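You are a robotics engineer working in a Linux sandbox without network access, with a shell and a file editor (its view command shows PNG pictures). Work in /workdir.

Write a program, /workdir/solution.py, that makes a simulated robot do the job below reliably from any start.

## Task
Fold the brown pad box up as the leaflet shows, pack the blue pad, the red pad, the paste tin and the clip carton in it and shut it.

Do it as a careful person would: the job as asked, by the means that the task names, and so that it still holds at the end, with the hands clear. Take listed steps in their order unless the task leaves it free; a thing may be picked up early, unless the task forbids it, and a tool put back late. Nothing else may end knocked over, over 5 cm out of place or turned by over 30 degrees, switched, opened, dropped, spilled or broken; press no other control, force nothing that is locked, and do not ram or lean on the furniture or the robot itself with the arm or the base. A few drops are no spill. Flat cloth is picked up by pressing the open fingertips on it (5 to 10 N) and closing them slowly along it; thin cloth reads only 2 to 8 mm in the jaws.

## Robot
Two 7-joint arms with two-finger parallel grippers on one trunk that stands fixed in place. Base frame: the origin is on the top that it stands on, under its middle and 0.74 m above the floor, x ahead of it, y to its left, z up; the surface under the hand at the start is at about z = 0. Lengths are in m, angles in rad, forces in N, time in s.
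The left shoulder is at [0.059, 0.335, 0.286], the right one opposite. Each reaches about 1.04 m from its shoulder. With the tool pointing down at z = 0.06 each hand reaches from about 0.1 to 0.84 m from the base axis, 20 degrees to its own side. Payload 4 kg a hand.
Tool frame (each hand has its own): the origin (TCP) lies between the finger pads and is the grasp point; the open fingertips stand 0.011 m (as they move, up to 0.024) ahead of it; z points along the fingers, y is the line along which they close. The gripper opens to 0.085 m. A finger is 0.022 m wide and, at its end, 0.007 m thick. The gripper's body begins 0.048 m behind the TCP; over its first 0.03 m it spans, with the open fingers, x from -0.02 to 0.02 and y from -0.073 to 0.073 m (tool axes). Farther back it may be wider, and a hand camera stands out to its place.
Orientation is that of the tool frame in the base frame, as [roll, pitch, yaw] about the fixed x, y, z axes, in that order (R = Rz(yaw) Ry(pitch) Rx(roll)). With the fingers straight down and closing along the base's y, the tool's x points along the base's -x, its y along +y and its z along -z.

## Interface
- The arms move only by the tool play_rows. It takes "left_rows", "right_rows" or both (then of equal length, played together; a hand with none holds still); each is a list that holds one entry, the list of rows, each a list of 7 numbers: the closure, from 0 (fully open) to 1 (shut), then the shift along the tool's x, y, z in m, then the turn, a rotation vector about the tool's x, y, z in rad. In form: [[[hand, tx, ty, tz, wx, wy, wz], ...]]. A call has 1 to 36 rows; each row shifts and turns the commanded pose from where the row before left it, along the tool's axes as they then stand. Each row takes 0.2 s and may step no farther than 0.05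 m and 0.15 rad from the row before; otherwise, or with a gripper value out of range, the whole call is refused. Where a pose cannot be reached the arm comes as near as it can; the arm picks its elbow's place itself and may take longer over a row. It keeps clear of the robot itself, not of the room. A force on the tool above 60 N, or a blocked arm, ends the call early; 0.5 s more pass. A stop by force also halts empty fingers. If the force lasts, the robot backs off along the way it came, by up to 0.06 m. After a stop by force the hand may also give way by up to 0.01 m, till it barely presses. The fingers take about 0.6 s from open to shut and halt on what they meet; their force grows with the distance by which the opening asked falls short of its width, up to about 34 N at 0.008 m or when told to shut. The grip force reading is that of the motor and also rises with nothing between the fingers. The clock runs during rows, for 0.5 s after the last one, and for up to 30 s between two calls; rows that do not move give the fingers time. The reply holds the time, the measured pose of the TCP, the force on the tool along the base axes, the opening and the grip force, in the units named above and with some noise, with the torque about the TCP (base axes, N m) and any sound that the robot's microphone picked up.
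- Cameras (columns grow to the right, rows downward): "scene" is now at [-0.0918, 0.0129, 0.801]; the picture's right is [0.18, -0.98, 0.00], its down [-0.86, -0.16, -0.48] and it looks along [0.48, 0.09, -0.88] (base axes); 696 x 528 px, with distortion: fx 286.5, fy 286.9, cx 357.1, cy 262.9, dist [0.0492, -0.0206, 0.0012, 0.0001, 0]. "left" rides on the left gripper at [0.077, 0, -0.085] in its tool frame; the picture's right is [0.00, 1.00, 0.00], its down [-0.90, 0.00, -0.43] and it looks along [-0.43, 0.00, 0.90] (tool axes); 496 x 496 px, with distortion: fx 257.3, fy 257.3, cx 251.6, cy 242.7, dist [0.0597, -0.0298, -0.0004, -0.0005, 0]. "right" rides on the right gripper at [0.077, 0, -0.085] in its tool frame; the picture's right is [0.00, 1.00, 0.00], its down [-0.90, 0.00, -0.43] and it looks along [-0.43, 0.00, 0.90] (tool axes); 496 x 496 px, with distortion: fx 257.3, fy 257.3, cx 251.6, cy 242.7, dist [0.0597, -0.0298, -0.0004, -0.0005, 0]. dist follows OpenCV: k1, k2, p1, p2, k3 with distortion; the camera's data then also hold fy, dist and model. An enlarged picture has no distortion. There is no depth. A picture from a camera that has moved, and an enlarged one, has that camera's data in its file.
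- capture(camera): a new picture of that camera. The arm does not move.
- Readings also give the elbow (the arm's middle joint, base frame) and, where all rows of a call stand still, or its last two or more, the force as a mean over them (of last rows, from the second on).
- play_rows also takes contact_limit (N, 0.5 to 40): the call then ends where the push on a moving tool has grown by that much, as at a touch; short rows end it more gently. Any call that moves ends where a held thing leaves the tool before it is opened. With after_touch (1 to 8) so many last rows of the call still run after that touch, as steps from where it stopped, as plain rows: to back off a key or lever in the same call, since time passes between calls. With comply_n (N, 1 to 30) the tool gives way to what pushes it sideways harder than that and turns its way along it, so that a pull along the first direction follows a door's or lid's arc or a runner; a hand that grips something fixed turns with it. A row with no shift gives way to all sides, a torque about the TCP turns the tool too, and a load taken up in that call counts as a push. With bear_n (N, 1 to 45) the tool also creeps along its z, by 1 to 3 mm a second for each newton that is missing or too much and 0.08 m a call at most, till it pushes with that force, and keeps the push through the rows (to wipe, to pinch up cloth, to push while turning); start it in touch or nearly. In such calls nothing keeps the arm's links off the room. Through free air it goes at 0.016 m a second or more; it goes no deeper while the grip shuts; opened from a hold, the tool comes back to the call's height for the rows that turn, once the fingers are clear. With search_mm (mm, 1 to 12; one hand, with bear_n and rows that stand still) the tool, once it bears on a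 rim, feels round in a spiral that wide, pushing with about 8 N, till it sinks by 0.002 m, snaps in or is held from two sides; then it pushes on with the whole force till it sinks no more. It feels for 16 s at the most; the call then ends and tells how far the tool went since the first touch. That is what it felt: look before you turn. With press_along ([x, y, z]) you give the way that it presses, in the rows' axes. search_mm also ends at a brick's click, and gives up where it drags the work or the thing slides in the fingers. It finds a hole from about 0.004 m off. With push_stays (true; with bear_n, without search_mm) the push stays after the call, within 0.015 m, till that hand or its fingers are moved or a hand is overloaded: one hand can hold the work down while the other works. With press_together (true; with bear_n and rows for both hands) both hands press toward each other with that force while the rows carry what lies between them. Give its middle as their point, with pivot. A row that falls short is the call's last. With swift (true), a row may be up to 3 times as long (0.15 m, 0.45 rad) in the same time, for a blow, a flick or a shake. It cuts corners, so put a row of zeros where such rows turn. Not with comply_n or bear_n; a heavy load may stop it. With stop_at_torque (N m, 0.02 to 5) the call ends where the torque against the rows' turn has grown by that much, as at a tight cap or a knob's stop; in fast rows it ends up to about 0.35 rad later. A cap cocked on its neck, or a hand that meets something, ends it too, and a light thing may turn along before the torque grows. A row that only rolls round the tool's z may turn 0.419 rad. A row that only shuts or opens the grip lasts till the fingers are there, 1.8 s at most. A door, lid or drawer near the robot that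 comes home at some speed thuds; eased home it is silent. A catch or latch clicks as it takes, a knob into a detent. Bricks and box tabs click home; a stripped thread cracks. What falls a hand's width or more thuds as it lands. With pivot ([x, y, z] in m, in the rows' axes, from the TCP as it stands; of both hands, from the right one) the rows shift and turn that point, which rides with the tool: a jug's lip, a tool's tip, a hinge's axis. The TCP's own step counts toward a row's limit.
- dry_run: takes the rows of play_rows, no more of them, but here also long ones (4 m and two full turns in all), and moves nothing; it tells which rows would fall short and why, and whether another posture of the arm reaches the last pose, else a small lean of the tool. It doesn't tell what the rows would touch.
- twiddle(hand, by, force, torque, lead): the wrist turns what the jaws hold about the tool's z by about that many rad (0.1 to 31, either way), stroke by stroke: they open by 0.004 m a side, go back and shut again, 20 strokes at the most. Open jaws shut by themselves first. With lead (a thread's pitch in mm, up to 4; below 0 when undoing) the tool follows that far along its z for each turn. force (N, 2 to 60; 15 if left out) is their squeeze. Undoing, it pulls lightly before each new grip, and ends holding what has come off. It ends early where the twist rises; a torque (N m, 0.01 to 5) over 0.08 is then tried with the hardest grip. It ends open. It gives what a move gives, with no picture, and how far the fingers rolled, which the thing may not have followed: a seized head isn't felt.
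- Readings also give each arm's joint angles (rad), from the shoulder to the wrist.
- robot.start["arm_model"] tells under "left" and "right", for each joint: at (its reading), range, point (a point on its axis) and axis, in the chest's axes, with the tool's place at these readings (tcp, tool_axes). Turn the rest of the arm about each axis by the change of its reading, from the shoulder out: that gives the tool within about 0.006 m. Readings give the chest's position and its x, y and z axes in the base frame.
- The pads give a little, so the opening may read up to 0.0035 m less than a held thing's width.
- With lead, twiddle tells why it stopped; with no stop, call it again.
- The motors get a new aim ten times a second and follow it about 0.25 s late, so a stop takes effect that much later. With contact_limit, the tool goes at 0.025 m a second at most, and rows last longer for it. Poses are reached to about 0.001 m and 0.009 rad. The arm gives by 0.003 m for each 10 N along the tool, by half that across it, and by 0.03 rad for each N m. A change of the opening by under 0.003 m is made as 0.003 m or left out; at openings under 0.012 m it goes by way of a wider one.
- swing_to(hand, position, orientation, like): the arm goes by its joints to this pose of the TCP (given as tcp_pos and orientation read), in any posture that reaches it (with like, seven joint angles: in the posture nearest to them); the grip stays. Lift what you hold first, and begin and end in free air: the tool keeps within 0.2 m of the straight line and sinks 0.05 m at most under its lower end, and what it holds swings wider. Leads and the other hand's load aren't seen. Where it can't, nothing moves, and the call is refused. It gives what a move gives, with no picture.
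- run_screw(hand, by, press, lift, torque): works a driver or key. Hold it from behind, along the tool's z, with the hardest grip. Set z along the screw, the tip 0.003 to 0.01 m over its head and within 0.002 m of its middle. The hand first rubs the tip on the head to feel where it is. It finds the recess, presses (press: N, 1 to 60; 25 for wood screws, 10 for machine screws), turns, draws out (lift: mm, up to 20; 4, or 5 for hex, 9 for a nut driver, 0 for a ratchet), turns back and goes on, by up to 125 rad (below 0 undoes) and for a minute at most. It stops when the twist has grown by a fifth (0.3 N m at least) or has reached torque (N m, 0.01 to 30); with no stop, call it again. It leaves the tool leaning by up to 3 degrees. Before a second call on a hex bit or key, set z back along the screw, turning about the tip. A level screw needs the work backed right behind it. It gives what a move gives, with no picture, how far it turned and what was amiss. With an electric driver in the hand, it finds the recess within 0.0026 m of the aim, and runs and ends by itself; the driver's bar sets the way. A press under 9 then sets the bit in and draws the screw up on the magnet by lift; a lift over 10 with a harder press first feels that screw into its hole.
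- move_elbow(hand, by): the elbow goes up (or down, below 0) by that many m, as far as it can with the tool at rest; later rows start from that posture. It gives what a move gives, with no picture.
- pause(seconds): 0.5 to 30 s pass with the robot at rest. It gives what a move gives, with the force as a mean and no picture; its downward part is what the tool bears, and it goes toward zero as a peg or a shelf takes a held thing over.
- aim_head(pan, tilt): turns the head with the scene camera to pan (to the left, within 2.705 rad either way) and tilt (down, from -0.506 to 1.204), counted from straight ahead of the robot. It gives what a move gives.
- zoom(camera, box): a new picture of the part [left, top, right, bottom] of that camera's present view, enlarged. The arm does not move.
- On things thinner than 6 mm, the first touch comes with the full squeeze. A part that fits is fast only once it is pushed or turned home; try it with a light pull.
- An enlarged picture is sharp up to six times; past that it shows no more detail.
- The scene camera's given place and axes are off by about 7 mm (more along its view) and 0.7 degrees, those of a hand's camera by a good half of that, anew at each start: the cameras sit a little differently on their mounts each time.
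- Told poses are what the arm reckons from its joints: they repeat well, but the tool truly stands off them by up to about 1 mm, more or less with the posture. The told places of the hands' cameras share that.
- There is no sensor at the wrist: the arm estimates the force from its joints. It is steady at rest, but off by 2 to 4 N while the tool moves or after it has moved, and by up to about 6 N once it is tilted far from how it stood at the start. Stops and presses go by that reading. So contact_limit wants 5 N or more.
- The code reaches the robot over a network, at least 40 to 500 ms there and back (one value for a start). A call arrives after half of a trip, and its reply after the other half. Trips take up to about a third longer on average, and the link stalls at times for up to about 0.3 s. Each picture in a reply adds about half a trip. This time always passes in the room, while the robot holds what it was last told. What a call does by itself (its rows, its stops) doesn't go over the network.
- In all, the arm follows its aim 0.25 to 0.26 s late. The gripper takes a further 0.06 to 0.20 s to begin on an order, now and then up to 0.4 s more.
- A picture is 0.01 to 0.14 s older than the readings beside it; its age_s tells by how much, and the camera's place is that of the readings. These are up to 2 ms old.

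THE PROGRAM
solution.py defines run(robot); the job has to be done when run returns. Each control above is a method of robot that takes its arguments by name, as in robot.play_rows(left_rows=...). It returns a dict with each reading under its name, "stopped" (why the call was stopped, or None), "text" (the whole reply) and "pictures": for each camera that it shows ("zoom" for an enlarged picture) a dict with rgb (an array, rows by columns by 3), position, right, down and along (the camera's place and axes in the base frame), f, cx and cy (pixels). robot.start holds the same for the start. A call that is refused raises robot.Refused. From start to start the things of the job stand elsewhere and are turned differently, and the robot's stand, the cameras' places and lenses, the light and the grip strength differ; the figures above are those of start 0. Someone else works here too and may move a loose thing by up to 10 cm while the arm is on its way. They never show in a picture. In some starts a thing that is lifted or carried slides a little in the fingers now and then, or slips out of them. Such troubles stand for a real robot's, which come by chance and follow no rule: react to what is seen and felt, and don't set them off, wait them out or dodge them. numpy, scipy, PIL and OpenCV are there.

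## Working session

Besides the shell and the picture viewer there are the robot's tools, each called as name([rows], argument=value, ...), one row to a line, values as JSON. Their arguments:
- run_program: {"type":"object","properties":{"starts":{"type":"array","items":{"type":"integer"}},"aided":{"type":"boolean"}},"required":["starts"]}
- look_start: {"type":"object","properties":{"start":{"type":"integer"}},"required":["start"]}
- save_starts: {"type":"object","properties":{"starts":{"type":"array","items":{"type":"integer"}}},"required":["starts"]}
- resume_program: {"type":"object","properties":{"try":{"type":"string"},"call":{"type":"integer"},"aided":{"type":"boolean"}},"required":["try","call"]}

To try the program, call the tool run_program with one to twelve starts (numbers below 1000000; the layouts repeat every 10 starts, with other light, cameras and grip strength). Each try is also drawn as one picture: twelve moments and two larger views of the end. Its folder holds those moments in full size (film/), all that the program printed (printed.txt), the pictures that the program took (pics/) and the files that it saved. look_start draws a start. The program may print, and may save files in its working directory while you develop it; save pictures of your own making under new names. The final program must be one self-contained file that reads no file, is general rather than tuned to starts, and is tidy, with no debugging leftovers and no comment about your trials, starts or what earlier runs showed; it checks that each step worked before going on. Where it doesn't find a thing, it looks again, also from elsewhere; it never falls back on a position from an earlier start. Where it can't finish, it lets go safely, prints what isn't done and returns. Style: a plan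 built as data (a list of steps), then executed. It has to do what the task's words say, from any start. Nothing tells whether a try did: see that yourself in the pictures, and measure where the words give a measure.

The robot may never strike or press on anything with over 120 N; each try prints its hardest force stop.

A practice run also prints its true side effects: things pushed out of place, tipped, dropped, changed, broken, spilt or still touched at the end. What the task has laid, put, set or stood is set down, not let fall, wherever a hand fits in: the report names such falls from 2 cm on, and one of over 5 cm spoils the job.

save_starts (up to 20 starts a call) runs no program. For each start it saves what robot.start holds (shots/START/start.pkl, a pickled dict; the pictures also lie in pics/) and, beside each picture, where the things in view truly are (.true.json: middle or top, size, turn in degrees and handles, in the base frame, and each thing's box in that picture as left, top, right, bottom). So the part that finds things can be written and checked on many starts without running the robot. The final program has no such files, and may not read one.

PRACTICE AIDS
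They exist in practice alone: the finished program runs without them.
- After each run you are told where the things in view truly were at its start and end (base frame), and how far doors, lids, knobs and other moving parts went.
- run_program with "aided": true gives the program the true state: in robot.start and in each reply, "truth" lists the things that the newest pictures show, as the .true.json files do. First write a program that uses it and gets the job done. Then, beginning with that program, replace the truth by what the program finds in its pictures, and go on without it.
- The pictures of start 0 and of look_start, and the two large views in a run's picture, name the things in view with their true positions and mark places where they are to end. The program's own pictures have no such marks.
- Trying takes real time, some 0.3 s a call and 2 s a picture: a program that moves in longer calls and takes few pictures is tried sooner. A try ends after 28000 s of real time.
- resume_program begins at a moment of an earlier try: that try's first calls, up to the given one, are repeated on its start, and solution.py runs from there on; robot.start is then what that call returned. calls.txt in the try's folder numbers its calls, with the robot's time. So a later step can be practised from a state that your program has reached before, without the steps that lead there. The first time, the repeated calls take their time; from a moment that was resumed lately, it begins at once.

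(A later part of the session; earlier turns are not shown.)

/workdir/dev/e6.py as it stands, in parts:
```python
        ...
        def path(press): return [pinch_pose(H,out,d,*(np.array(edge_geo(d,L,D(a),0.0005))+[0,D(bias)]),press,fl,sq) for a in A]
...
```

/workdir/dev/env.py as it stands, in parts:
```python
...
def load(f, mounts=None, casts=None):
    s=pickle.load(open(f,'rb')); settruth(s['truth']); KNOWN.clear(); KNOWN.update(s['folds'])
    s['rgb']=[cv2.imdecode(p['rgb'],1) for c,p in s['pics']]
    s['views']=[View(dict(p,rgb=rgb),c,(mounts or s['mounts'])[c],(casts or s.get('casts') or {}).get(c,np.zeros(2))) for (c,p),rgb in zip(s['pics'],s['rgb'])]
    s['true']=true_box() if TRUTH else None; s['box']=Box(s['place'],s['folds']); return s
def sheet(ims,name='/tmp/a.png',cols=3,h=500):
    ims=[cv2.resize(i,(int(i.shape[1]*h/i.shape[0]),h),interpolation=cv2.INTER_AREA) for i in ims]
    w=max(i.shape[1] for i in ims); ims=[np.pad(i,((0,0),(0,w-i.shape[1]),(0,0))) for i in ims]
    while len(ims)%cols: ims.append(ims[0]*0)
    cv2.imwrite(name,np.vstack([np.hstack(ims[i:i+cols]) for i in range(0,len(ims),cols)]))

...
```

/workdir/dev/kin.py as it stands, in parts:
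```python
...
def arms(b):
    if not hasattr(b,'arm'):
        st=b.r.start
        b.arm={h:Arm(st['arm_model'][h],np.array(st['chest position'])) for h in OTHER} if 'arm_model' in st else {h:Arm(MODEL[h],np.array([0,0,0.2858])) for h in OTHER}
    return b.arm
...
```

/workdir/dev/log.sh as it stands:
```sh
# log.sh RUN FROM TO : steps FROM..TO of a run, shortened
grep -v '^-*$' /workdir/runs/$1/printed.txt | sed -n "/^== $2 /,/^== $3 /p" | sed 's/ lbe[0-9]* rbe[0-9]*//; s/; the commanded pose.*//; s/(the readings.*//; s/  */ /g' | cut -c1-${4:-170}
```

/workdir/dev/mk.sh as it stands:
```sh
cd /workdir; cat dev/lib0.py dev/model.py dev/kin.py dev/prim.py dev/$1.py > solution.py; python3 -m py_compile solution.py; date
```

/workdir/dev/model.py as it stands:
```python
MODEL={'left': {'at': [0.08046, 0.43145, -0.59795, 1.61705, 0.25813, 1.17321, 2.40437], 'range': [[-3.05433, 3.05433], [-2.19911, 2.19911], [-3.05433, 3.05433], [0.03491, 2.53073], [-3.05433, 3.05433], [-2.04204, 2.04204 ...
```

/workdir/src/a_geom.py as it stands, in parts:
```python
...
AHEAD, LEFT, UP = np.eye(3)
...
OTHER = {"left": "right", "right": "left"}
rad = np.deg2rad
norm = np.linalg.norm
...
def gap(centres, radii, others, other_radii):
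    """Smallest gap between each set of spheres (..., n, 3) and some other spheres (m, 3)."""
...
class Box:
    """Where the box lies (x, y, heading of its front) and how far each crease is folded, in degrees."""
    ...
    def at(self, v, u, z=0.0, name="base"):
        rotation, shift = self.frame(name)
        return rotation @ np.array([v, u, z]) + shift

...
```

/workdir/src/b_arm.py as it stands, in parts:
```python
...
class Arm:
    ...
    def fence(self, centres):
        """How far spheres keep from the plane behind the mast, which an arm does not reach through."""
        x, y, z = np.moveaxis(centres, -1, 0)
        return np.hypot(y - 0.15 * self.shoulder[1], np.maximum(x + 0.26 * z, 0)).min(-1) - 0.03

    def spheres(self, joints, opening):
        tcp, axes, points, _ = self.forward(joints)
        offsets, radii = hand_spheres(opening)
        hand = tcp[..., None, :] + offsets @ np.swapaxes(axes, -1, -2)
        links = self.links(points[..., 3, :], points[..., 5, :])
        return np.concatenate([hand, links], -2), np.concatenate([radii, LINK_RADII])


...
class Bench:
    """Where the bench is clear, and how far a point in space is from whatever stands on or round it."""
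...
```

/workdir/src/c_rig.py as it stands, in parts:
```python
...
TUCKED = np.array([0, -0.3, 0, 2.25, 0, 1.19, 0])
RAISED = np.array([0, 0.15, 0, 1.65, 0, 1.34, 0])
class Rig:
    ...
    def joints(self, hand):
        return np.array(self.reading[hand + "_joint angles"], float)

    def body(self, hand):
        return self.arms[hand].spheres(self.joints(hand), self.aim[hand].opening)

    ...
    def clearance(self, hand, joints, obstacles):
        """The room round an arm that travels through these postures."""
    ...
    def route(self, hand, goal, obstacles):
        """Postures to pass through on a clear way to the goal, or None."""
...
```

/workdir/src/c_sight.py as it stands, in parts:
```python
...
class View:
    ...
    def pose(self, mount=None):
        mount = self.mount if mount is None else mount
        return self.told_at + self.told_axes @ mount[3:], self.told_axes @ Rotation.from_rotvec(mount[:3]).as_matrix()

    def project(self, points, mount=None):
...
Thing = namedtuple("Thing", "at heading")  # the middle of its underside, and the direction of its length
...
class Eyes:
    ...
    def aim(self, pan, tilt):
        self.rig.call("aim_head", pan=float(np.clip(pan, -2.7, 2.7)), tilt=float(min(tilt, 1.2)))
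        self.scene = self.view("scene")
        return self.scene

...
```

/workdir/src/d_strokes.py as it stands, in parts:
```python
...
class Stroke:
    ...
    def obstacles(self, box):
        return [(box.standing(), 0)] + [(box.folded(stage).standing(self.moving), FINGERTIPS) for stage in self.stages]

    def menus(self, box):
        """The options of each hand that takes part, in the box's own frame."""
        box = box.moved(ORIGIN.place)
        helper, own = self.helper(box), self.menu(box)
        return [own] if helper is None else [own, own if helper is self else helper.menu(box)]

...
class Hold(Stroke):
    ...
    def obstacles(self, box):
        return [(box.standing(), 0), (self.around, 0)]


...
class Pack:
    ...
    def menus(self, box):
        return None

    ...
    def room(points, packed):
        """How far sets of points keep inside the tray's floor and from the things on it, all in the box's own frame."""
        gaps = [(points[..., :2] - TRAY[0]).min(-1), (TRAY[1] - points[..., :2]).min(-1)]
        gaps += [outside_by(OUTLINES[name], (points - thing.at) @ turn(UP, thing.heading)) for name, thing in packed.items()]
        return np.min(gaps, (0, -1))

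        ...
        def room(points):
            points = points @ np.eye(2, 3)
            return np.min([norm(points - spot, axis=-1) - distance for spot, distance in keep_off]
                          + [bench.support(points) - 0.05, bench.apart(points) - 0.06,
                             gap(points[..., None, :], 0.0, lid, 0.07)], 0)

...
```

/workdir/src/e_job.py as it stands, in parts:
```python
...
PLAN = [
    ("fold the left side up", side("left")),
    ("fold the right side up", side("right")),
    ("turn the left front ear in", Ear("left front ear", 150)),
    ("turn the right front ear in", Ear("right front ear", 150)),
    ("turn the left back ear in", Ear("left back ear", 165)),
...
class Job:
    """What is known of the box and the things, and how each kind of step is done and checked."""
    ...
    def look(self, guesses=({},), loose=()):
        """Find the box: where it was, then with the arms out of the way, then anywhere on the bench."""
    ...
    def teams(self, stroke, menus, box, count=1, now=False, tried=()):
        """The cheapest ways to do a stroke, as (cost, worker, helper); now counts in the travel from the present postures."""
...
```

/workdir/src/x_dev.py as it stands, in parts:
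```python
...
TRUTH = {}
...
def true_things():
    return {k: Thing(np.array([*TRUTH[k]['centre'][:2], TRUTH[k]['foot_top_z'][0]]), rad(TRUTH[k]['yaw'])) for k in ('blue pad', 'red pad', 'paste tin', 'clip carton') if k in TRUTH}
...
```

View /tmp/a.png

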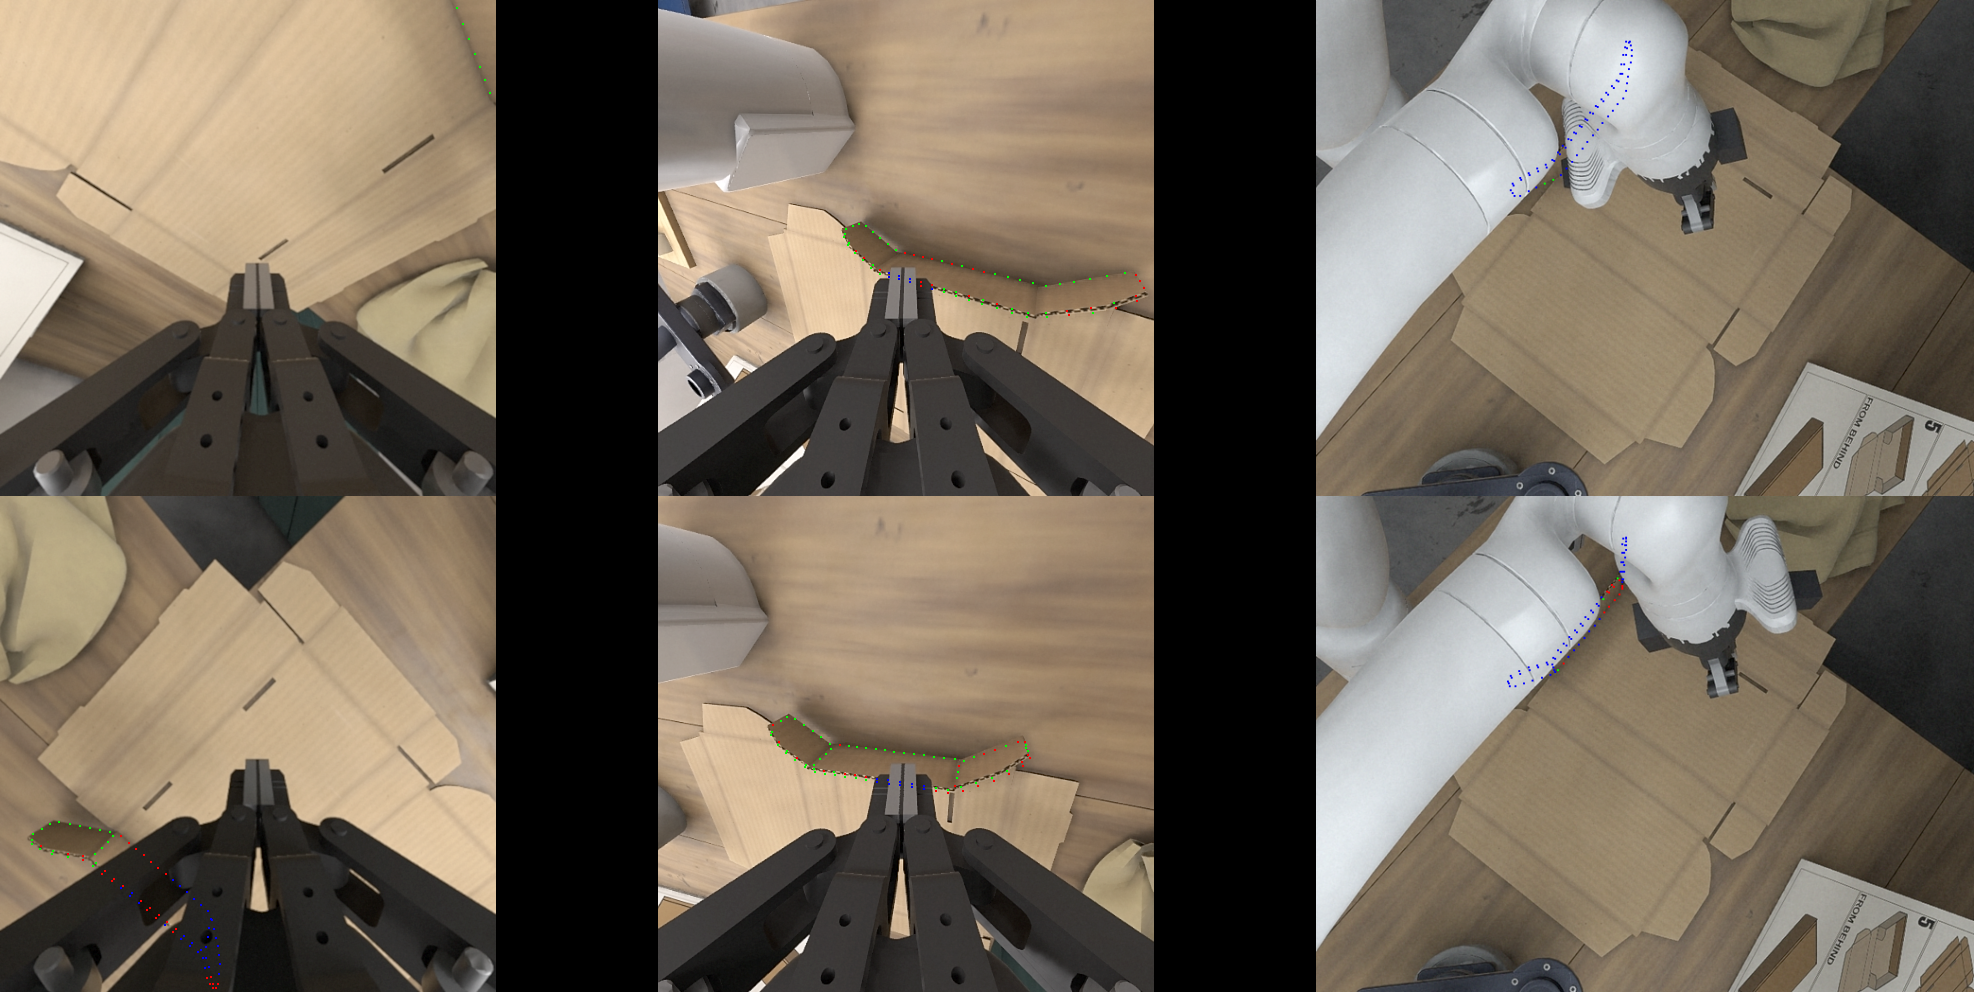

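```bash
cd /workdir && cat > /tmp/w8.py <<'E'
import sys; sys.path.insert(0,'/workdir/dev')
from env import *
def crop(s,i,at,r=0.085):
    v=s['views'][i]; uv=v.project(at[None]+UP*0.01)[0]; h=int(r*v.focal[0]/norm(at-v.pose()[0])); x,y=uv.astype(int)
    f=lambda im:np.pad(im,((h,h),(h,h),(0,0)))[y:y+2*h,x:x+2*h]
    name=s['judged'][0]; c=v.colours
    return [f(s['rgb'][i][:,:,::-1]),f(np.uint8(np.dstack([c['blue'],c['plain']*0.6,c['red']])*255))]
ims=[]
for n in (636,640,646,707,719,723,728):
    s=load(f'/workdir/runs/055_start28/snap_{n:04d}_thing.pkl'); name=s['judged'][0]; t=true_things()[name]; print(n,t.at,TRUTH[name]['tilt'],TRUTH[name]['centre'])
    ims.append(crop(s,-1,t.at))
sheet([a for a,b in ims]+[b for a,b in ims],cols=7,h=250)
E
OMP_NUM_THREADS=1 python3 /tmp/w8.py; sh dev/log.sh 055_start28 14 15 150 | grep -v THING
```

```text
636 [ 0.359 -0.025  0.012] 0 [0.359, -0.025, 0.021]
640 [ 0.359 -0.025  0.012] 0 [0.359, -0.025, 0.021]
646 [-0.198 -0.17   0.051] 0 [-0.198, -0.17, 0.06]
707 [ 0.234 -0.027 -0.001] 12 [0.234, -0.027, 0.019]
719 [ 0.234 -0.027 -0.001] 12 [0.234, -0.027, 0.019]
723 [ 0.234 -0.027 -0.001] 12 [0.234, -0.027, 0.019]
728 [-0.208 -0.16   0.045] 9 [-0.208, -0.16, 0.062]
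== 14 pack the red pad #657
slide [-0.258 -0.176 2.103] -> [-0.15 -0.175 0.785] [('left', (-0.03, -0.119, 0.03))] 0.5
 perf1750 B20 T46 | lag [1 0 0] F [1 0 1] w31 | -0.260 -0.176 -240 #678 1037s
 perf1752 B20 T46 | lag [0 0 0] F [0 1 1] w3 | -0.152 -0.176 45 #680 1042s
 left 0.9 [-0.028 0.054]
 STOP stopped in row 13 (left hand): the force on the tool changed by as much as was asked
 floor 0.0116 touch B20 T46 | lag [0 0 0] F [0 1 2] w63 | -0.152 -0.176 45 #693 1058s
 grip B20 T46 | lag [0 0 0] F [1 1 0] w45 | -0.152 -0.176 45 #697 1062s
 STOP stopped in row 10 (left hand): the held thing left the tool
 the red pad slipped out of the fingers
 SEE 0.78 err [ 0.3 -2.4 -0.2] moved 0.002 #702
 left 1.1 [-0.028 0.054]
 STOP stopped in row 14 (left hand): the force on the tool changed by as much as was asked
 floor 0.0111 touch B20 T46 | lag [0 0 0] F [0 1 1] w63 | -0.152 -0.176 45 #721 1096s
 grip B20 T46 | lag [-1 0 0] F [0 0 0] w45 | -0.152 -0.176 45 #725 1100s
 SEE 0.69 err [-0.9 -2.1 -0.1] moved 0.074 #728
 in hand [-0.002 0.566 0. ] -4.4
 down 0.0041 B20 T46 | lag [-2 -1 5] F [ 0 -1 4] w45 | -0.184 -0.192 57 #730 1113s
 SEE 0.72 err [-2. -1.1 0. ] moved 0.003 #735
 packed [-0.028 0.052 0.002] 97
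== 15 pack the paste tin #739
```

View /tmp/a.png

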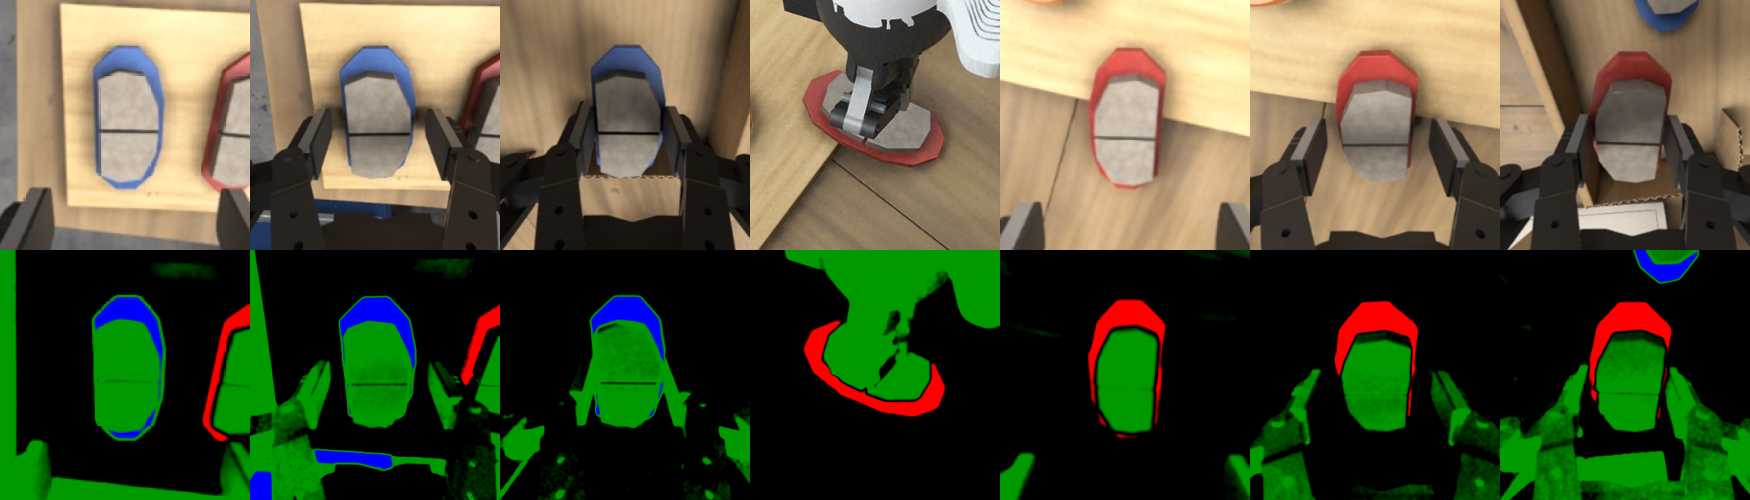

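```bash
cd /workdir && cat >> dev/env.py <<'E'
def job_of(s):
    """A job in the state of a snap, with a robot that does nothing."""
    class Rb:
        start=dict(s['reading'],arm_model=MODEL); Refused=Exception; calls=0; t=0
    Rb.start.setdefault('chest position',[0,0,0.2858])
    job=Job(Rb()); st=s['state']; job.box=Box(s['place'],s['folds']); job.firm=s['firm']; job.rig.bench=Bench(*st['bench'])
    job.things={k:Thing(np.array(a),h) for k,(a,h) in st['things'].items()}; job.packed={k:Thing(np.array(a),h) for k,(a,h) in st['packed'].items()}
    job.places=dict(zip([x for _,x in PLAN],map(np.array,st['places']))); job.place=job.box.place
    return job
E
ls runs/055_start25 | tail -4; tail -42 runs/055_start25/calls.txt | awk '{print $4}' | uniq -c | tr '\n' ' '; cat > /tmp/w9.py <<'E'
import sys; sys.path.insert(0,'/workdir/dev')
from env import *
s=load(sorted(glob.glob('/workdir/runs/055_start25/snap_*look.pkl'))[-1]); job=job_of(s); rig=job.rig
st=PLAN[12][1]; print(job.box.place, rig.joints('left'), rig.joints('right'))
for c,w,h in job.teams(st,st.menus(job.box),job.box,3,True):
    print('%.1f'%c,w.hand,w.joints,w.start.at,h.joints)
    for x in (w,h):
        arm=rig.arms[x.hand]; centres,radii=arm.spheres(x.joints,rig.aim[x.hand].opening); o=job.obstacles()
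        print('   ',x.hand,rig.clearance(x.hand,x.joints[None],o),'bench',rig.bench.room(centres,radii),'obst',gap(centres[:17],radii[:17],o[o[:,2]>0.045],0.005),'low',(centres[:,2]-radii).min(),'other',gap(centres,radii,*rig.body(OTHER[x.hand])),'fence',arm.fence(centres),'route',rig.route(x.hand,x.joints,o) is not None)
    print('   mutual',gap(*rig.arms[w.hand].spheres(w.joints,0.045),*rig.arms[h.hand].spheres(h.joints,0.0)))
E
OMP_NUM_THREADS=1 python3 /tmp/w9.py
```

```text
snap_0536_look.pkl
snap_0543_look.pkl
snap_0563_look.pkl
solution.py
     42 swing_to [-0.199 -0.25   5.5  ] [ 1.485  1.157 -1.232  1.393 -2.283 -0.897  0.501] [-2.726  1.044  1.279  1.525  2.372 -1.129  0.126]
2.8 right [-2.925  1.092  1.248  1.382  2.176 -1.634  0.245] [-0.406 -0.202  0.121] [ 1.526  0.971 -0.861  1.235 -2.624 -1.059  0.84 ]
    right [0.035] bench 0.06733541225631423 obst 0.2354909086227417 low 0.08707859792490723 other 0.04654681670665741 fence 0.059071856322969796 route True
    left [0.045] bench 0.19361802099512357 obst 0.10522959172725678 low 0.10750703790991613 other 0.08896121561527252 fence 0.15880648632992228 route True
   mutual 0.05503219473361969
2.9 right [-2.891  1.277  1.556  1.382  1.955 -1.856  0.366] [-0.406 -0.202  0.121] [ 1.526  0.971 -0.861  1.235 -2.624 -1.059  0.84 ]
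    right [0.033] bench 0.06733541225631423 obst 0.23662469387054444 low 0.08563049749392354 other 0.04524178791046143 fence 0.05514880367214056 route True
    left [0.045] bench 0.19361802099512357 obst 0.10522959172725678 low 0.10750703790991613 other 0.08896121561527252 fence 0.15880648632992228 route True
   mutual 0.05994157600402832
3.1 right [-2.925  1.092  1.248  1.382  2.176 -1.634 -2.897] [-0.406 -0.202  0.121] [ 1.526  0.971 -0.861  1.235 -2.624 -1.059  0.84 ]
    right [0.032] bench 0.06094716382329886 obst 0.23547961354255675 low 0.08708248096769906 other 0.046376466631889345 fence 0.032350905725129164 route True
    left [0.045] bench 0.19361802099512357 obst 0.10522959172725678 low 0.10750703790991613 other 0.08896121561527252 fence 0.15880648632992228 route True
   mutual 0.05503219473361969
```

View /workdir/runs/055_start25/film.png

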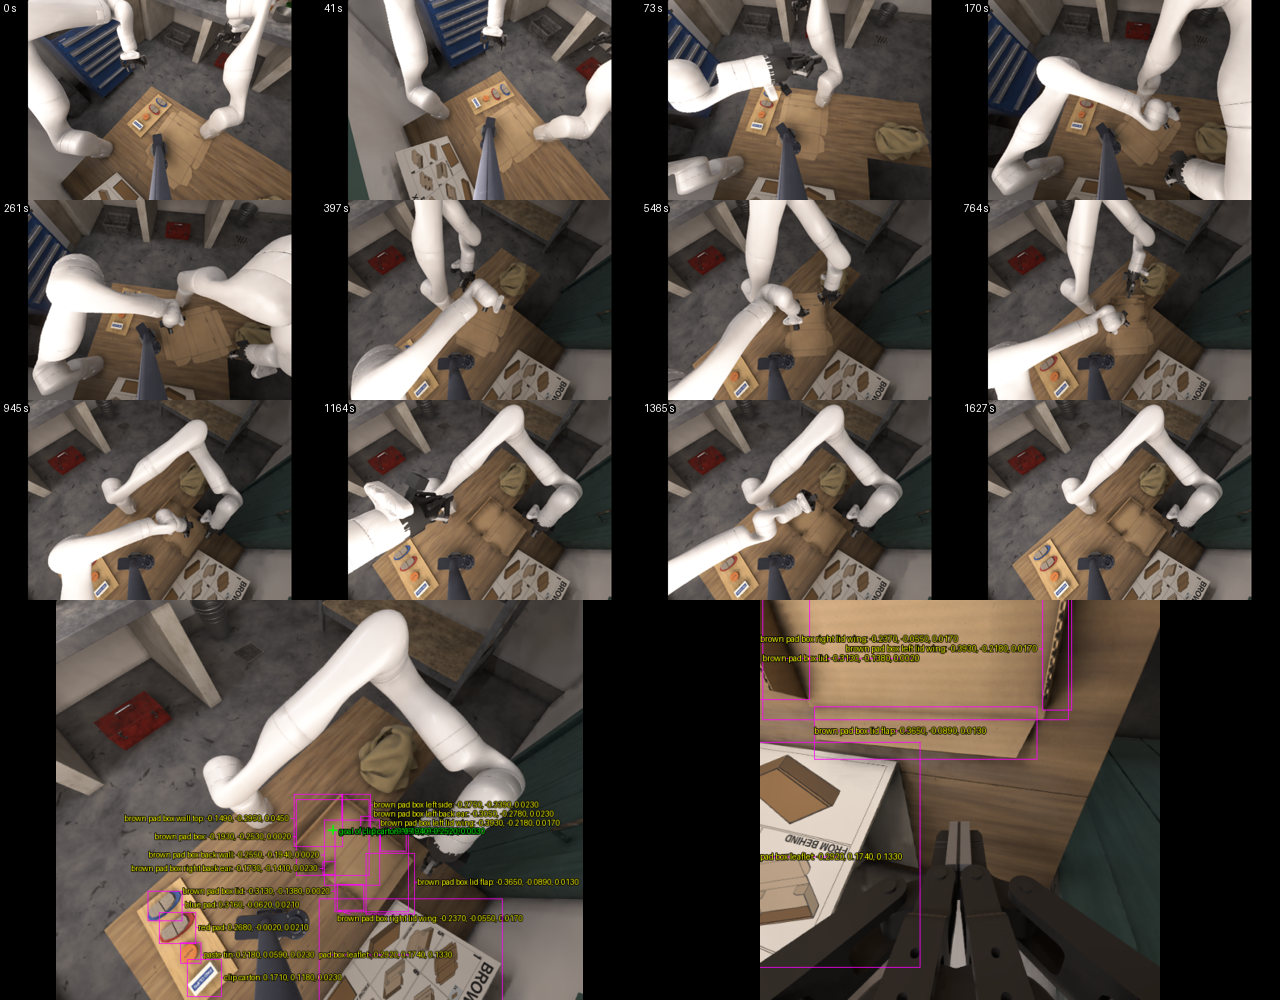

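```bash
cd /workdir && sed -n 560,585p runs/055_start25/calls.txt | cut -c1-100; sh dev/log.sh 055_start25 11 12 170 | tail -8; cat dev/fake.py | head -60
```

```text
560 968.4 s play_rows
561 968.7 s capture
562 969.1 s capture
563 969.5 s zoom
564 977.3 s swing_to
565 981.1 s swing_to
566 984.3 s swing_to
567 987.8 s swing_to
568 992.1 s swing_to
569 995.1 s swing_to
570 998.5 s swing_to
571 1002.8 s swing_to
572 1006.2 s swing_to
573 1007.9 s swing_to
574 1011.8 s swing_to
575 1015.0 s swing_to
576 1018.1 s swing_to
577 1023.0 s swing_to
578 1025.8 s swing_to
579 1028.3 s swing_to
580 1030.8 s swing_to
581 1034.7 s swing_to
582 1037.5 s swing_to
583 1040.9 s swing_to
584 1044.4 s swing_to
585 1048.8 s swing_to
 foll1368 T79 | lag [-4 0 1] F [-7 -2 4] w0 | -0.191 -0.257 -43 #555 959s
 beyond -0.003
 foll1368 T38 | lag [0 1 0] F [1 1 1] w0 | -0.191 -0.257 -43 #556 960s
 foll1368 T80 | lag [-4 0 3] F [-7 0 5] w0 | -0.191 -0.257 -43 #557 964s
 foll1368 T42 | lag [0 1 0] F [-1 0 1] w0 | -0.191 -0.257 -43 #558 966s
 SEE 0.69 err [-0.5 0.2 0.3] moved 0.011 | [46] 212 | [43] 222 #563
 REST T41 | lag [0 1 0] F [0 0 1] w0 | -0.193 -0.253 -44 #563 968s
== 12 raise the back wall #563
"""kinematic stand-in for offline checks"""
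import pickle, json, sys, importlib.util, numpy as np
from scipy.spatial.transform import Rotation
def load():
    spec=importlib.util.spec_from_file_location('sol','/workdir/solution.py'); m=importlib.util.module_from_spec(spec); spec.loader.exec_module(m); return m
def start(n):
    s=pickle.load(open(f'/workdir/shots/{n}/start.pkl','rb')); T={}
    for c in ('left','right','scene'):
        for t in json.load(open(f'/workdir/shots/{n}/pics/000_{c}.true.json'))['things']: T[t['name']]=t
    s['truth']=list(T.values()); return s
class Fake:
    class Refused(Exception): pass
    def __init__(s,n): s.start=start(n)
```

```bash
cd /workdir && cat dev/ksim.py | head -70; cat > /tmp/w10.py <<'E'
import sys; sys.path.insert(0,'/workdir/dev')
from env import *
s=load(sorted(glob.glob('/workdir/runs/055_start25/snap_*look.pkl'))[-1]); job=job_of(s); rig=job.rig
job.box=Box([-0.193,-0.253,rad(-44)],dict(job.box.folds,tuck=43))
st=PLAN[12][1]
for c,w,h in job.teams(st,st.menus(job.box),job.box,3,True):
    print('%.1f'%c,w.hand,w.joints,w.start.at,h.joints)
    for x in (w,h):
        arm=rig.arms[x.hand]; centres,radii=arm.spheres(x.joints,rig.aim[x.hand].opening); o=job.obstacles()
        print('   ',x.hand,rig.clearance(x.hand,np.array([rig.joints(x.hand),x.joints]),o),'bench',rig.bench.room(centres,radii),'fence',arm.fence(centres),'route',rig.route(x.hand,x.joints,o) is not None)
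E
OMP_NUM_THREADS=1 python3 /tmp/w10.py
```

```text
"""kinematic run of the whole plan"""
import sys; sys.path.insert(0,'/workdir/dev')
import env, pano3
from pano3 import *
class K:
    class Refused(Exception): pass
    def __init__(s,n):
        s.start=fake.start(n); s.calls=0; s.t=0; s.swings=0; s.refused=0; s.short=0
        s.arms={h:Arm(s.start['arm_model'][h],np.array(s.start['chest position'])) for h in HANDS}
        s.q={h:np.array(s.start[h+'_joint angles']) for h in HANDS}; s.w={h:0.085 for h in HANDS}; s.worst=1
    def reply(s):
        r=dict(stopped=None,text='',t=0); s.calls+=1
        for h in HANDS:
            tcp,ax,pts,_=s.arms[h].forward(s.q[h])
            r.update({h+'_tcp_pos':tcp,h+'_orientation':Rotation.from_matrix(ax).as_euler('xyz'),h+'_gripper_width':s.w[h],h+'_contact_force':np.zeros(3),h+'_joint angles':s.q[h],h+'_elbow':pts[3]})
        return r
    def selfroom(s,h,Q,qo):
        C,r=s.arms[h].spheres(Q,s.w[h]); o=OTHER[h]
        return np.minimum(to_capsules(C,r,MAST)+0.004,gap(C,r,*s.arms[o].spheres(qo,s.w[o]))-0.006)
    def swing_to(s,hand,position,orientation,like):
        if s.selfroom(hand,np.linspace(s.q[hand],like,20),s.q[OTHER[hand]]).min()<0: s.refused+=1; raise s.Refused()
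        s.swings+=1; s.q[hand]=np.array(like); return s.reply()
    def follow(s,kw):
        q=dict(s.q); bad=False; aim={h:s.arms[h].forward(q[h])[:2] for h in HANDS}; w=dict(s.w)
        hs=[h for h in HANDS if h+'_rows' in kw]
        for i in range(len(kw[hs[0]+'_rows'][0])):
            for h in hs:
                row=kw[h+'_rows'][0][i]; p0,R0=aim[h]; n=int(max(norm(row[1:4])/0.04,norm(row[4:])/0.14))+1
                w[h]=float(np.interp(row[0],[0,1],[0.085,0]))
                for f in np.arange(1,n+1)/n:
                    p=p0+R0@row[1:4]*f; R=R0@Rotation.from_rotvec(np.array(row[4:])*f).as_matrix()
                    for _ in range(3):
                        tcp,ax,pts,axs=s.arms[h].forward(q[h]); J=np.vstack([np.cross(axs,tcp-pts).T,0.3*axs.T])
                        e=np.concatenate([p-tcp,0.3*Rotation.from_matrix(R@ax.T).as_rotvec()])
                        q[h]=np.clip(q[h]+J.T@np.linalg.solve(J@J.T+1e-5*np.eye(6),e),s.arms[h].low,s.arms[h].high)
                    bad|=norm(e)>0.01
                aim[h]=p,R
        return q,w,bad
    def play_rows(s,**kw):
        s.q,s.w,bad=s.follow(kw); s.short+=bad; return s.reply()
    def dry_run(s,**kw): return dict(text='fall short' if s.follow(kw)[2] else '')
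def main(n):
    bench=bench_of(n).bench; k=K(n); job=Job(k); job.rig.bench=bench; job.box=true_box(); job.things=true_things()
    env.show=lambda *a:None; env.note=lambda *a:None; env.true_things=lambda:job.things
    def look(folds=None,*a,**kw): job.box=job.box.folded(folds or {})
    job.look=look; job.eyes.view=lambda c:None; job.eyes.look=lambda *a:[]; job.eyes.face=lambda p:None
    def perf(self,*hands):
        for h in hands[::-1]: h.rig.move(h.name,*h.world(h.keys[1:] if h is hands[0] or isinstance(self,Slide) else h.keys[1:2]))
    for c in (Crease,Ear,Raise,Roll,Pinch,Close,Slide,Tow): c.perform=perf; c.settle=lambda self,h:None
    job.calibrate(('left',)); job.places=job.choose_places([s for _,s in PLAN]); job.place=job.places[0]; job.slide(); job.calibrate(HANDS)
    print('prepared',k.swings,k.refused,k.short)
    for i,(name,step) in enumerate(PLAN):
        t=time.time(); a=k.swings,k.refused,k.short; job.do(step); print('==',i,name,'swings %d refused %d short %d'%(k.swings-a[0],k.refused-a[1],k.short-a[2]),'%.1fs'%(time.time()-t),k.q['left'].round(1),k.q['right'].round(1))
    job.stand_clear(); print('total',k.swings,k.refused,k.short,k.q)
main(int(sys.argv[1]))
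3.5 right [ 2.564  0.916 -0.437  1.202  0.126  1.462 -0.573] [-0.404 -0.205  0.12 ] [ 1.337  1.09  -1.27   1.595 -1.794 -0.865  0.991]
    right [ 0.033 -0.026] bench 0.04875 fence 0.028785374442290956 route False
    left [0.033 0.023] bench 0.1910390493972125 fence 0.1335784707190446 route True
3.5 right [ 2.564  0.916 -0.437  1.202  0.126  1.462  2.568] [-0.404 -0.205  0.12 ] [ 1.337  1.09  -1.27   1.595 -1.794 -0.865  0.991]
    right [ 0.033 -0.026] bench 0.04875 fence 0.036827911054757356 route False
    left [0.033 0.023] bench 0.1910390493972125 fence 0.1335784707190446 route True
```

```bash
cd /workdir && cat >> /tmp/w10.py <<'E'
rig.reading['left_joint angles']=np.array([-0.5,-0.3,0,2.25,0,1.19,0])
x=w; o=job.obstacles(); print(rig.joints('right'))
print(rig.clearance(x.hand,np.array([rig.joints(x.hand),x.joints]),o))
for i in range(3): t0=time.time(); print(rig.route(x.hand,x.joints,o),time.time()-t0)
for shape in (TUCKED,RAISED):
    Q=np.array([[a,*shape[1:]] for a in np.linspace(-2.9,2.9,20)]); print(rig.clearance('right',Q,o).round(2))
    for q in (rig.joints('right'),x.joints):
        print('  ',rig.clearance('right',np.linspace(q,[q[0],*shape[1:6],q[6]],12),o).round(2))
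E
OMP_NUM_THREADS=1 python3 /tmp/w10.py | tail -14
```

```text
3.5 right [ 2.564  0.916 -0.437  1.202  0.126  1.462  2.568] [-0.404 -0.205  0.12 ] [ 1.337  1.09  -1.27   1.595 -1.794 -0.865  0.991]
    right [ 0.033 -0.026] bench 0.04875 fence 0.036827911054757356 route False
    left [0.033 0.023] bench 0.1910390493972125 fence 0.1335784707190446 route True
[-2.726  1.044  1.279  1.525  2.372 -1.129  0.126]
[0.037 0.037]
None 0.6793649196624756
None 0.6046724319458008
None 0.986431360244751
[0.06 0.06 0.06 0.06 0.06 0.06 0.06 0.06 0.06 0.06 0.06 0.06 0.06 0.06 0.06 0.06 0.04 0.06 0.06 0.06]
   [ 0.04  0.03 -0.03 -0.03 -0.03 -0.02  0.01  0.06  0.1   0.14  0.1   0.06]
   [0.04 0.05 0.06 0.06 0.07 0.08 0.09 0.09 0.1  0.1  0.07 0.04]
[ 0.1   0.11  0.19  0.23  0.23  0.23  0.23  0.23  0.23  0.23  0.23  0.23  0.23  0.2   0.1  -0.   -0.07 -0.03  0.01  0.12]
   [ 0.04  0.01 -0.03 -0.05 -0.05 -0.05 -0.05 -0.03 -0.03  0.01  0.06  0.1 ]
   [0.04 0.04 0.04 0.04 0.04 0.04 0.04 0.04 0.03 0.03 0.03 0.03]
```

```bash
cd /workdir; wc -l src/*.py; cat src/mk.sh; cat src/a_geom.py
```

```text
   180 src/a_geom.py
   272 src/b_arm.py
   250 src/c_rig.py
   432 src/c_sight.py
   806 src/d_strokes.py
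   426 src/e_job.py
    11 src/m1.py
    12 src/m2.py
     7 src/m3.py
    18 src/m4.py
    16 src/m5.py
    43 src/m6.py
   103 src/x_dev.py
  2576 total
cd /workdir/src; cat a_geom.py b_arm.py c_rig.py c_sight.py d_strokes.py ../dev/model.py x_dev.py e_job.py $1.py > ../solution.py; python3 -m py_compile ../solution.py; date
"""Fold a die-cut mailer box, pack it and shut it with two arms."""
import itertools
import re
from collections import namedtuple

import cv2
import numpy as np
from scipy import fft, ndimage
from scipy.spatial import ConvexHull
from scipy.spatial.transform import Rotation

# ---------------------------------------------------------------- geometry

AHEAD, LEFT, UP = np.eye(3)
HANDS = ("left", "right")
OTHER = {"left": "right", "right": "left"}
rad = np.deg2rad
norm = np.linalg.norm


class Failed(Exception):
    """A step could not be done."""


class Stuck(Failed):
    """One try at a step went wrong."""


def unit(v):
    v = np.asarray(v, float)
    return v / np.maximum(norm(v, axis=-1, keepdims=True), 1e-12)


def turn(axis, angle):
    return Rotation.from_rotvec(unit(axis) * angle).as_matrix()


def wrap(angle):
    return (angle + np.pi) % (2 * np.pi) - np.pi


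def tool_axes(z, x):
    """Orientation with the fingers along z and the camera's side toward x."""
    z = unit(z)
    x = unit(x - z * (x @ z))
    return np.column_stack([x, np.cross(z, x), z])


def leaning(toward, degrees, camera):
    """Fingers down, the wrist tipped toward a level direction."""
    upright = tool_axes(-UP, camera)
    return turn(np.cross(UP, toward), rad(degrees)) @ upright


def level(angle):
    return np.array([np.cos(angle), np.sin(angle), 0.0])


def to_segment(points, a, b):
    along = np.clip((points - a) @ (b - a) / ((b - a) @ (b - a)), 0, 1)
    return norm(points - a - along[..., None] * (b - a), axis=-1)


def gap(centres, radii, others, other_radii):
    """Smallest gap between each set of spheres (..., n, 3) and some other spheres (m, 3)."""
    if not len(others) or not len(centres):
        return np.full(centres.shape[:-2], 1.0)
    a, b = centres.reshape(-1, 3).astype(np.float32), others.astype(np.float32)
    square = (a * a).sum(1)[:, None] + (b * b).sum(1) - 2 * a @ b.T
    nearest = (np.sqrt(np.maximum(square, 0)) - np.float32(other_radii)).min(1)
    return (nearest.reshape(centres.shape[:-1]) - radii).min(-1)


def outside_by(hull, points):
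    """How far points lie outside a level convex outline; below zero inside it."""
    return (points[..., :2] @ hull.equations[:, :2].T + hull.equations[:, 2]).max(-1)


def fill(outline, step):
    """Points along a convex outline and on a grid inside it."""
    outline = np.asarray(outline, float)
    points = [np.linspace(a, b, int(norm(b - a) / step) + 1, endpoint=False)
              for a, b in zip(outline, np.roll(outline, -1, 0))]
    low, high = outline.min(0), outline.max(0)
    axes = [np.linspace(a, b, int((b - a) / step) + 2)[1:-1] for a, b in zip(low, high)]
    points.append(np.array(list(itertools.product(*axes))).reshape(-1, 2))
    return np.vstack(points)


# ---------------------------------------------------------------- the box
# Flat coordinates of the blank: v toward the front wall, u to the left, from the middle of the base.

CARD = 0.003
Panel = namedtuple("Panel", "parent hinge out outline")


def strip(v0, u0, v1, u1):
    return [(v0, -u0), (v1, -u1), (v1, u1), (v0, u0)]


def blank_panels():
    panels = {
        "base": Panel(None, (0, 0), (1, 0), strip(-0.064, 0.119, 0.064, 0.119)),
        "front": Panel("base", (0.064, 0), (1, 0), strip(0.064, 0.12, 0.1075, 0.12)),
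        "rim": Panel("front", (0.1075, 0), (1, 0), strip(0.1075, 0.116, 0.1137, 0.116)),
        "inner": Panel("rim", (0.1137, 0), (1, 0), strip(0.1137, 0.116, 0.1545, 0.113)),
        "back": Panel("base", (-0.064, 0), (-1, 0), strip(-0.064, 0.119, -0.107, 0.119)),
        "lid": Panel("back", (-0.107, 0), (-1, 0), strip(-0.107, 0.1145, -0.2245, 0.1145)),
        "tuck": Panel("lid", (-0.2245, 0), (-1, 0), strip(-0.2245, 0.109, -0.259, 0.098)),
    }
    for name, s in (("left", 1), ("right", -1)):
        def mirrored(*corners):
            return [(v, s * u) for v, u in corners]
        side = name + " side"
        panels[side] = Panel("base", (0, s * 0.119), (0, s), mirrored(
            (-0.061, 0.119), (0.061, 0.119), (0.061, 0.161), (-0.061, 0.161)))
        panels[name + " front ear"] = Panel(side, (0.061, s * 0.119), (1, 0), mirrored(
            (0.061, 0.122), (0.116, 0.122), (0.116, 0.15), (0.096, 0.1595), (0.061, 0.1595)))
        panels[name + " back ear"] = Panel(side, (-0.061, s * 0.119), (-1, 0), mirrored(
            (-0.061, 0.122), (-0.1105, 0.122), (-0.1105, 0.15), (-0.09, 0.1595), (-0.061, 0.1595)))
        panels[name + " wing"] = Panel("lid", (-0.1775, s * 0.1145), (0, s), mirrored(
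            (-0.112, 0.1145), (-0.217, 0.1145), (-0.2035, 0.149), (-0.151, 0.149), (-0.135, 0.141), (-0.121, 0.1285)))
    return panels


PANELS = blank_panels()
PANEL_POINTS = {name: fill(panel.outline, 0.02) for name, panel in PANELS.items()}


def apart(a, b):
    """How far two places of the box differ, as the way that its corners would have to go."""
    return norm(a[..., :2] - b[..., :2], axis=-1) + 0.2 * np.abs(wrap(a[..., 2] - b[..., 2]))


class Box:
    """Where the box lies (x, y, heading of its front) and how far each crease is folded, in degrees."""

    def __init__(self, place, folds=None):
        self.place = np.array(place, float)
        self.folds = dict(dict.fromkeys(PANELS, 0.0), **(folds or {}))

    def moved(self, place):
        return Box(place, self.folds)

    def folded(self, folds):
        return Box(self.place, dict(self.folds, **folds))

    def frame(self, name="base"):
        """Rotation and shift that take a panel's flat coordinates to the robot's base frame."""
        panel = PANELS[name]
        if panel.parent is None:
            return turn(UP, self.place[2]), np.array([self.place[0], self.place[1], 0.0])
        rotation, shift = self.frame(panel.parent)
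        hinge = np.array([*panel.hinge, CARD / 2])
        fold = turn(np.cross([*panel.out, 0], UP), rad(self.folds[name]))
        return rotation @ fold, shift + rotation @ (hinge - fold @ hinge)

    def at(self, v, u, z=0.0, name="base"):
        rotation, shift = self.frame(name)
        return rotation @ np.array([v, u, z]) + shift

    def way(self, v, u, z=0.0, name="base"):
        return self.frame(name)[0] @ np.array([v, u, z], float)

    def local(self, point):
        rotation, shift = self.frame()
        return (point - shift) @ rotation

    def spread(self, name, flat, z=CARD / 2):
        rotation, shift = self.frame(name)
        return np.column_stack([flat, np.full(len(flat), z)]) @ rotation.T + shift

    def points(self, without=()):
        return np.vstack([self.spread(name, flat) for name, flat in PANEL_POINTS.items() if name not in without])

    def standing(self, without=()):
        points = self.points(without)
        return points[points[:, 2] > 0.008]
```

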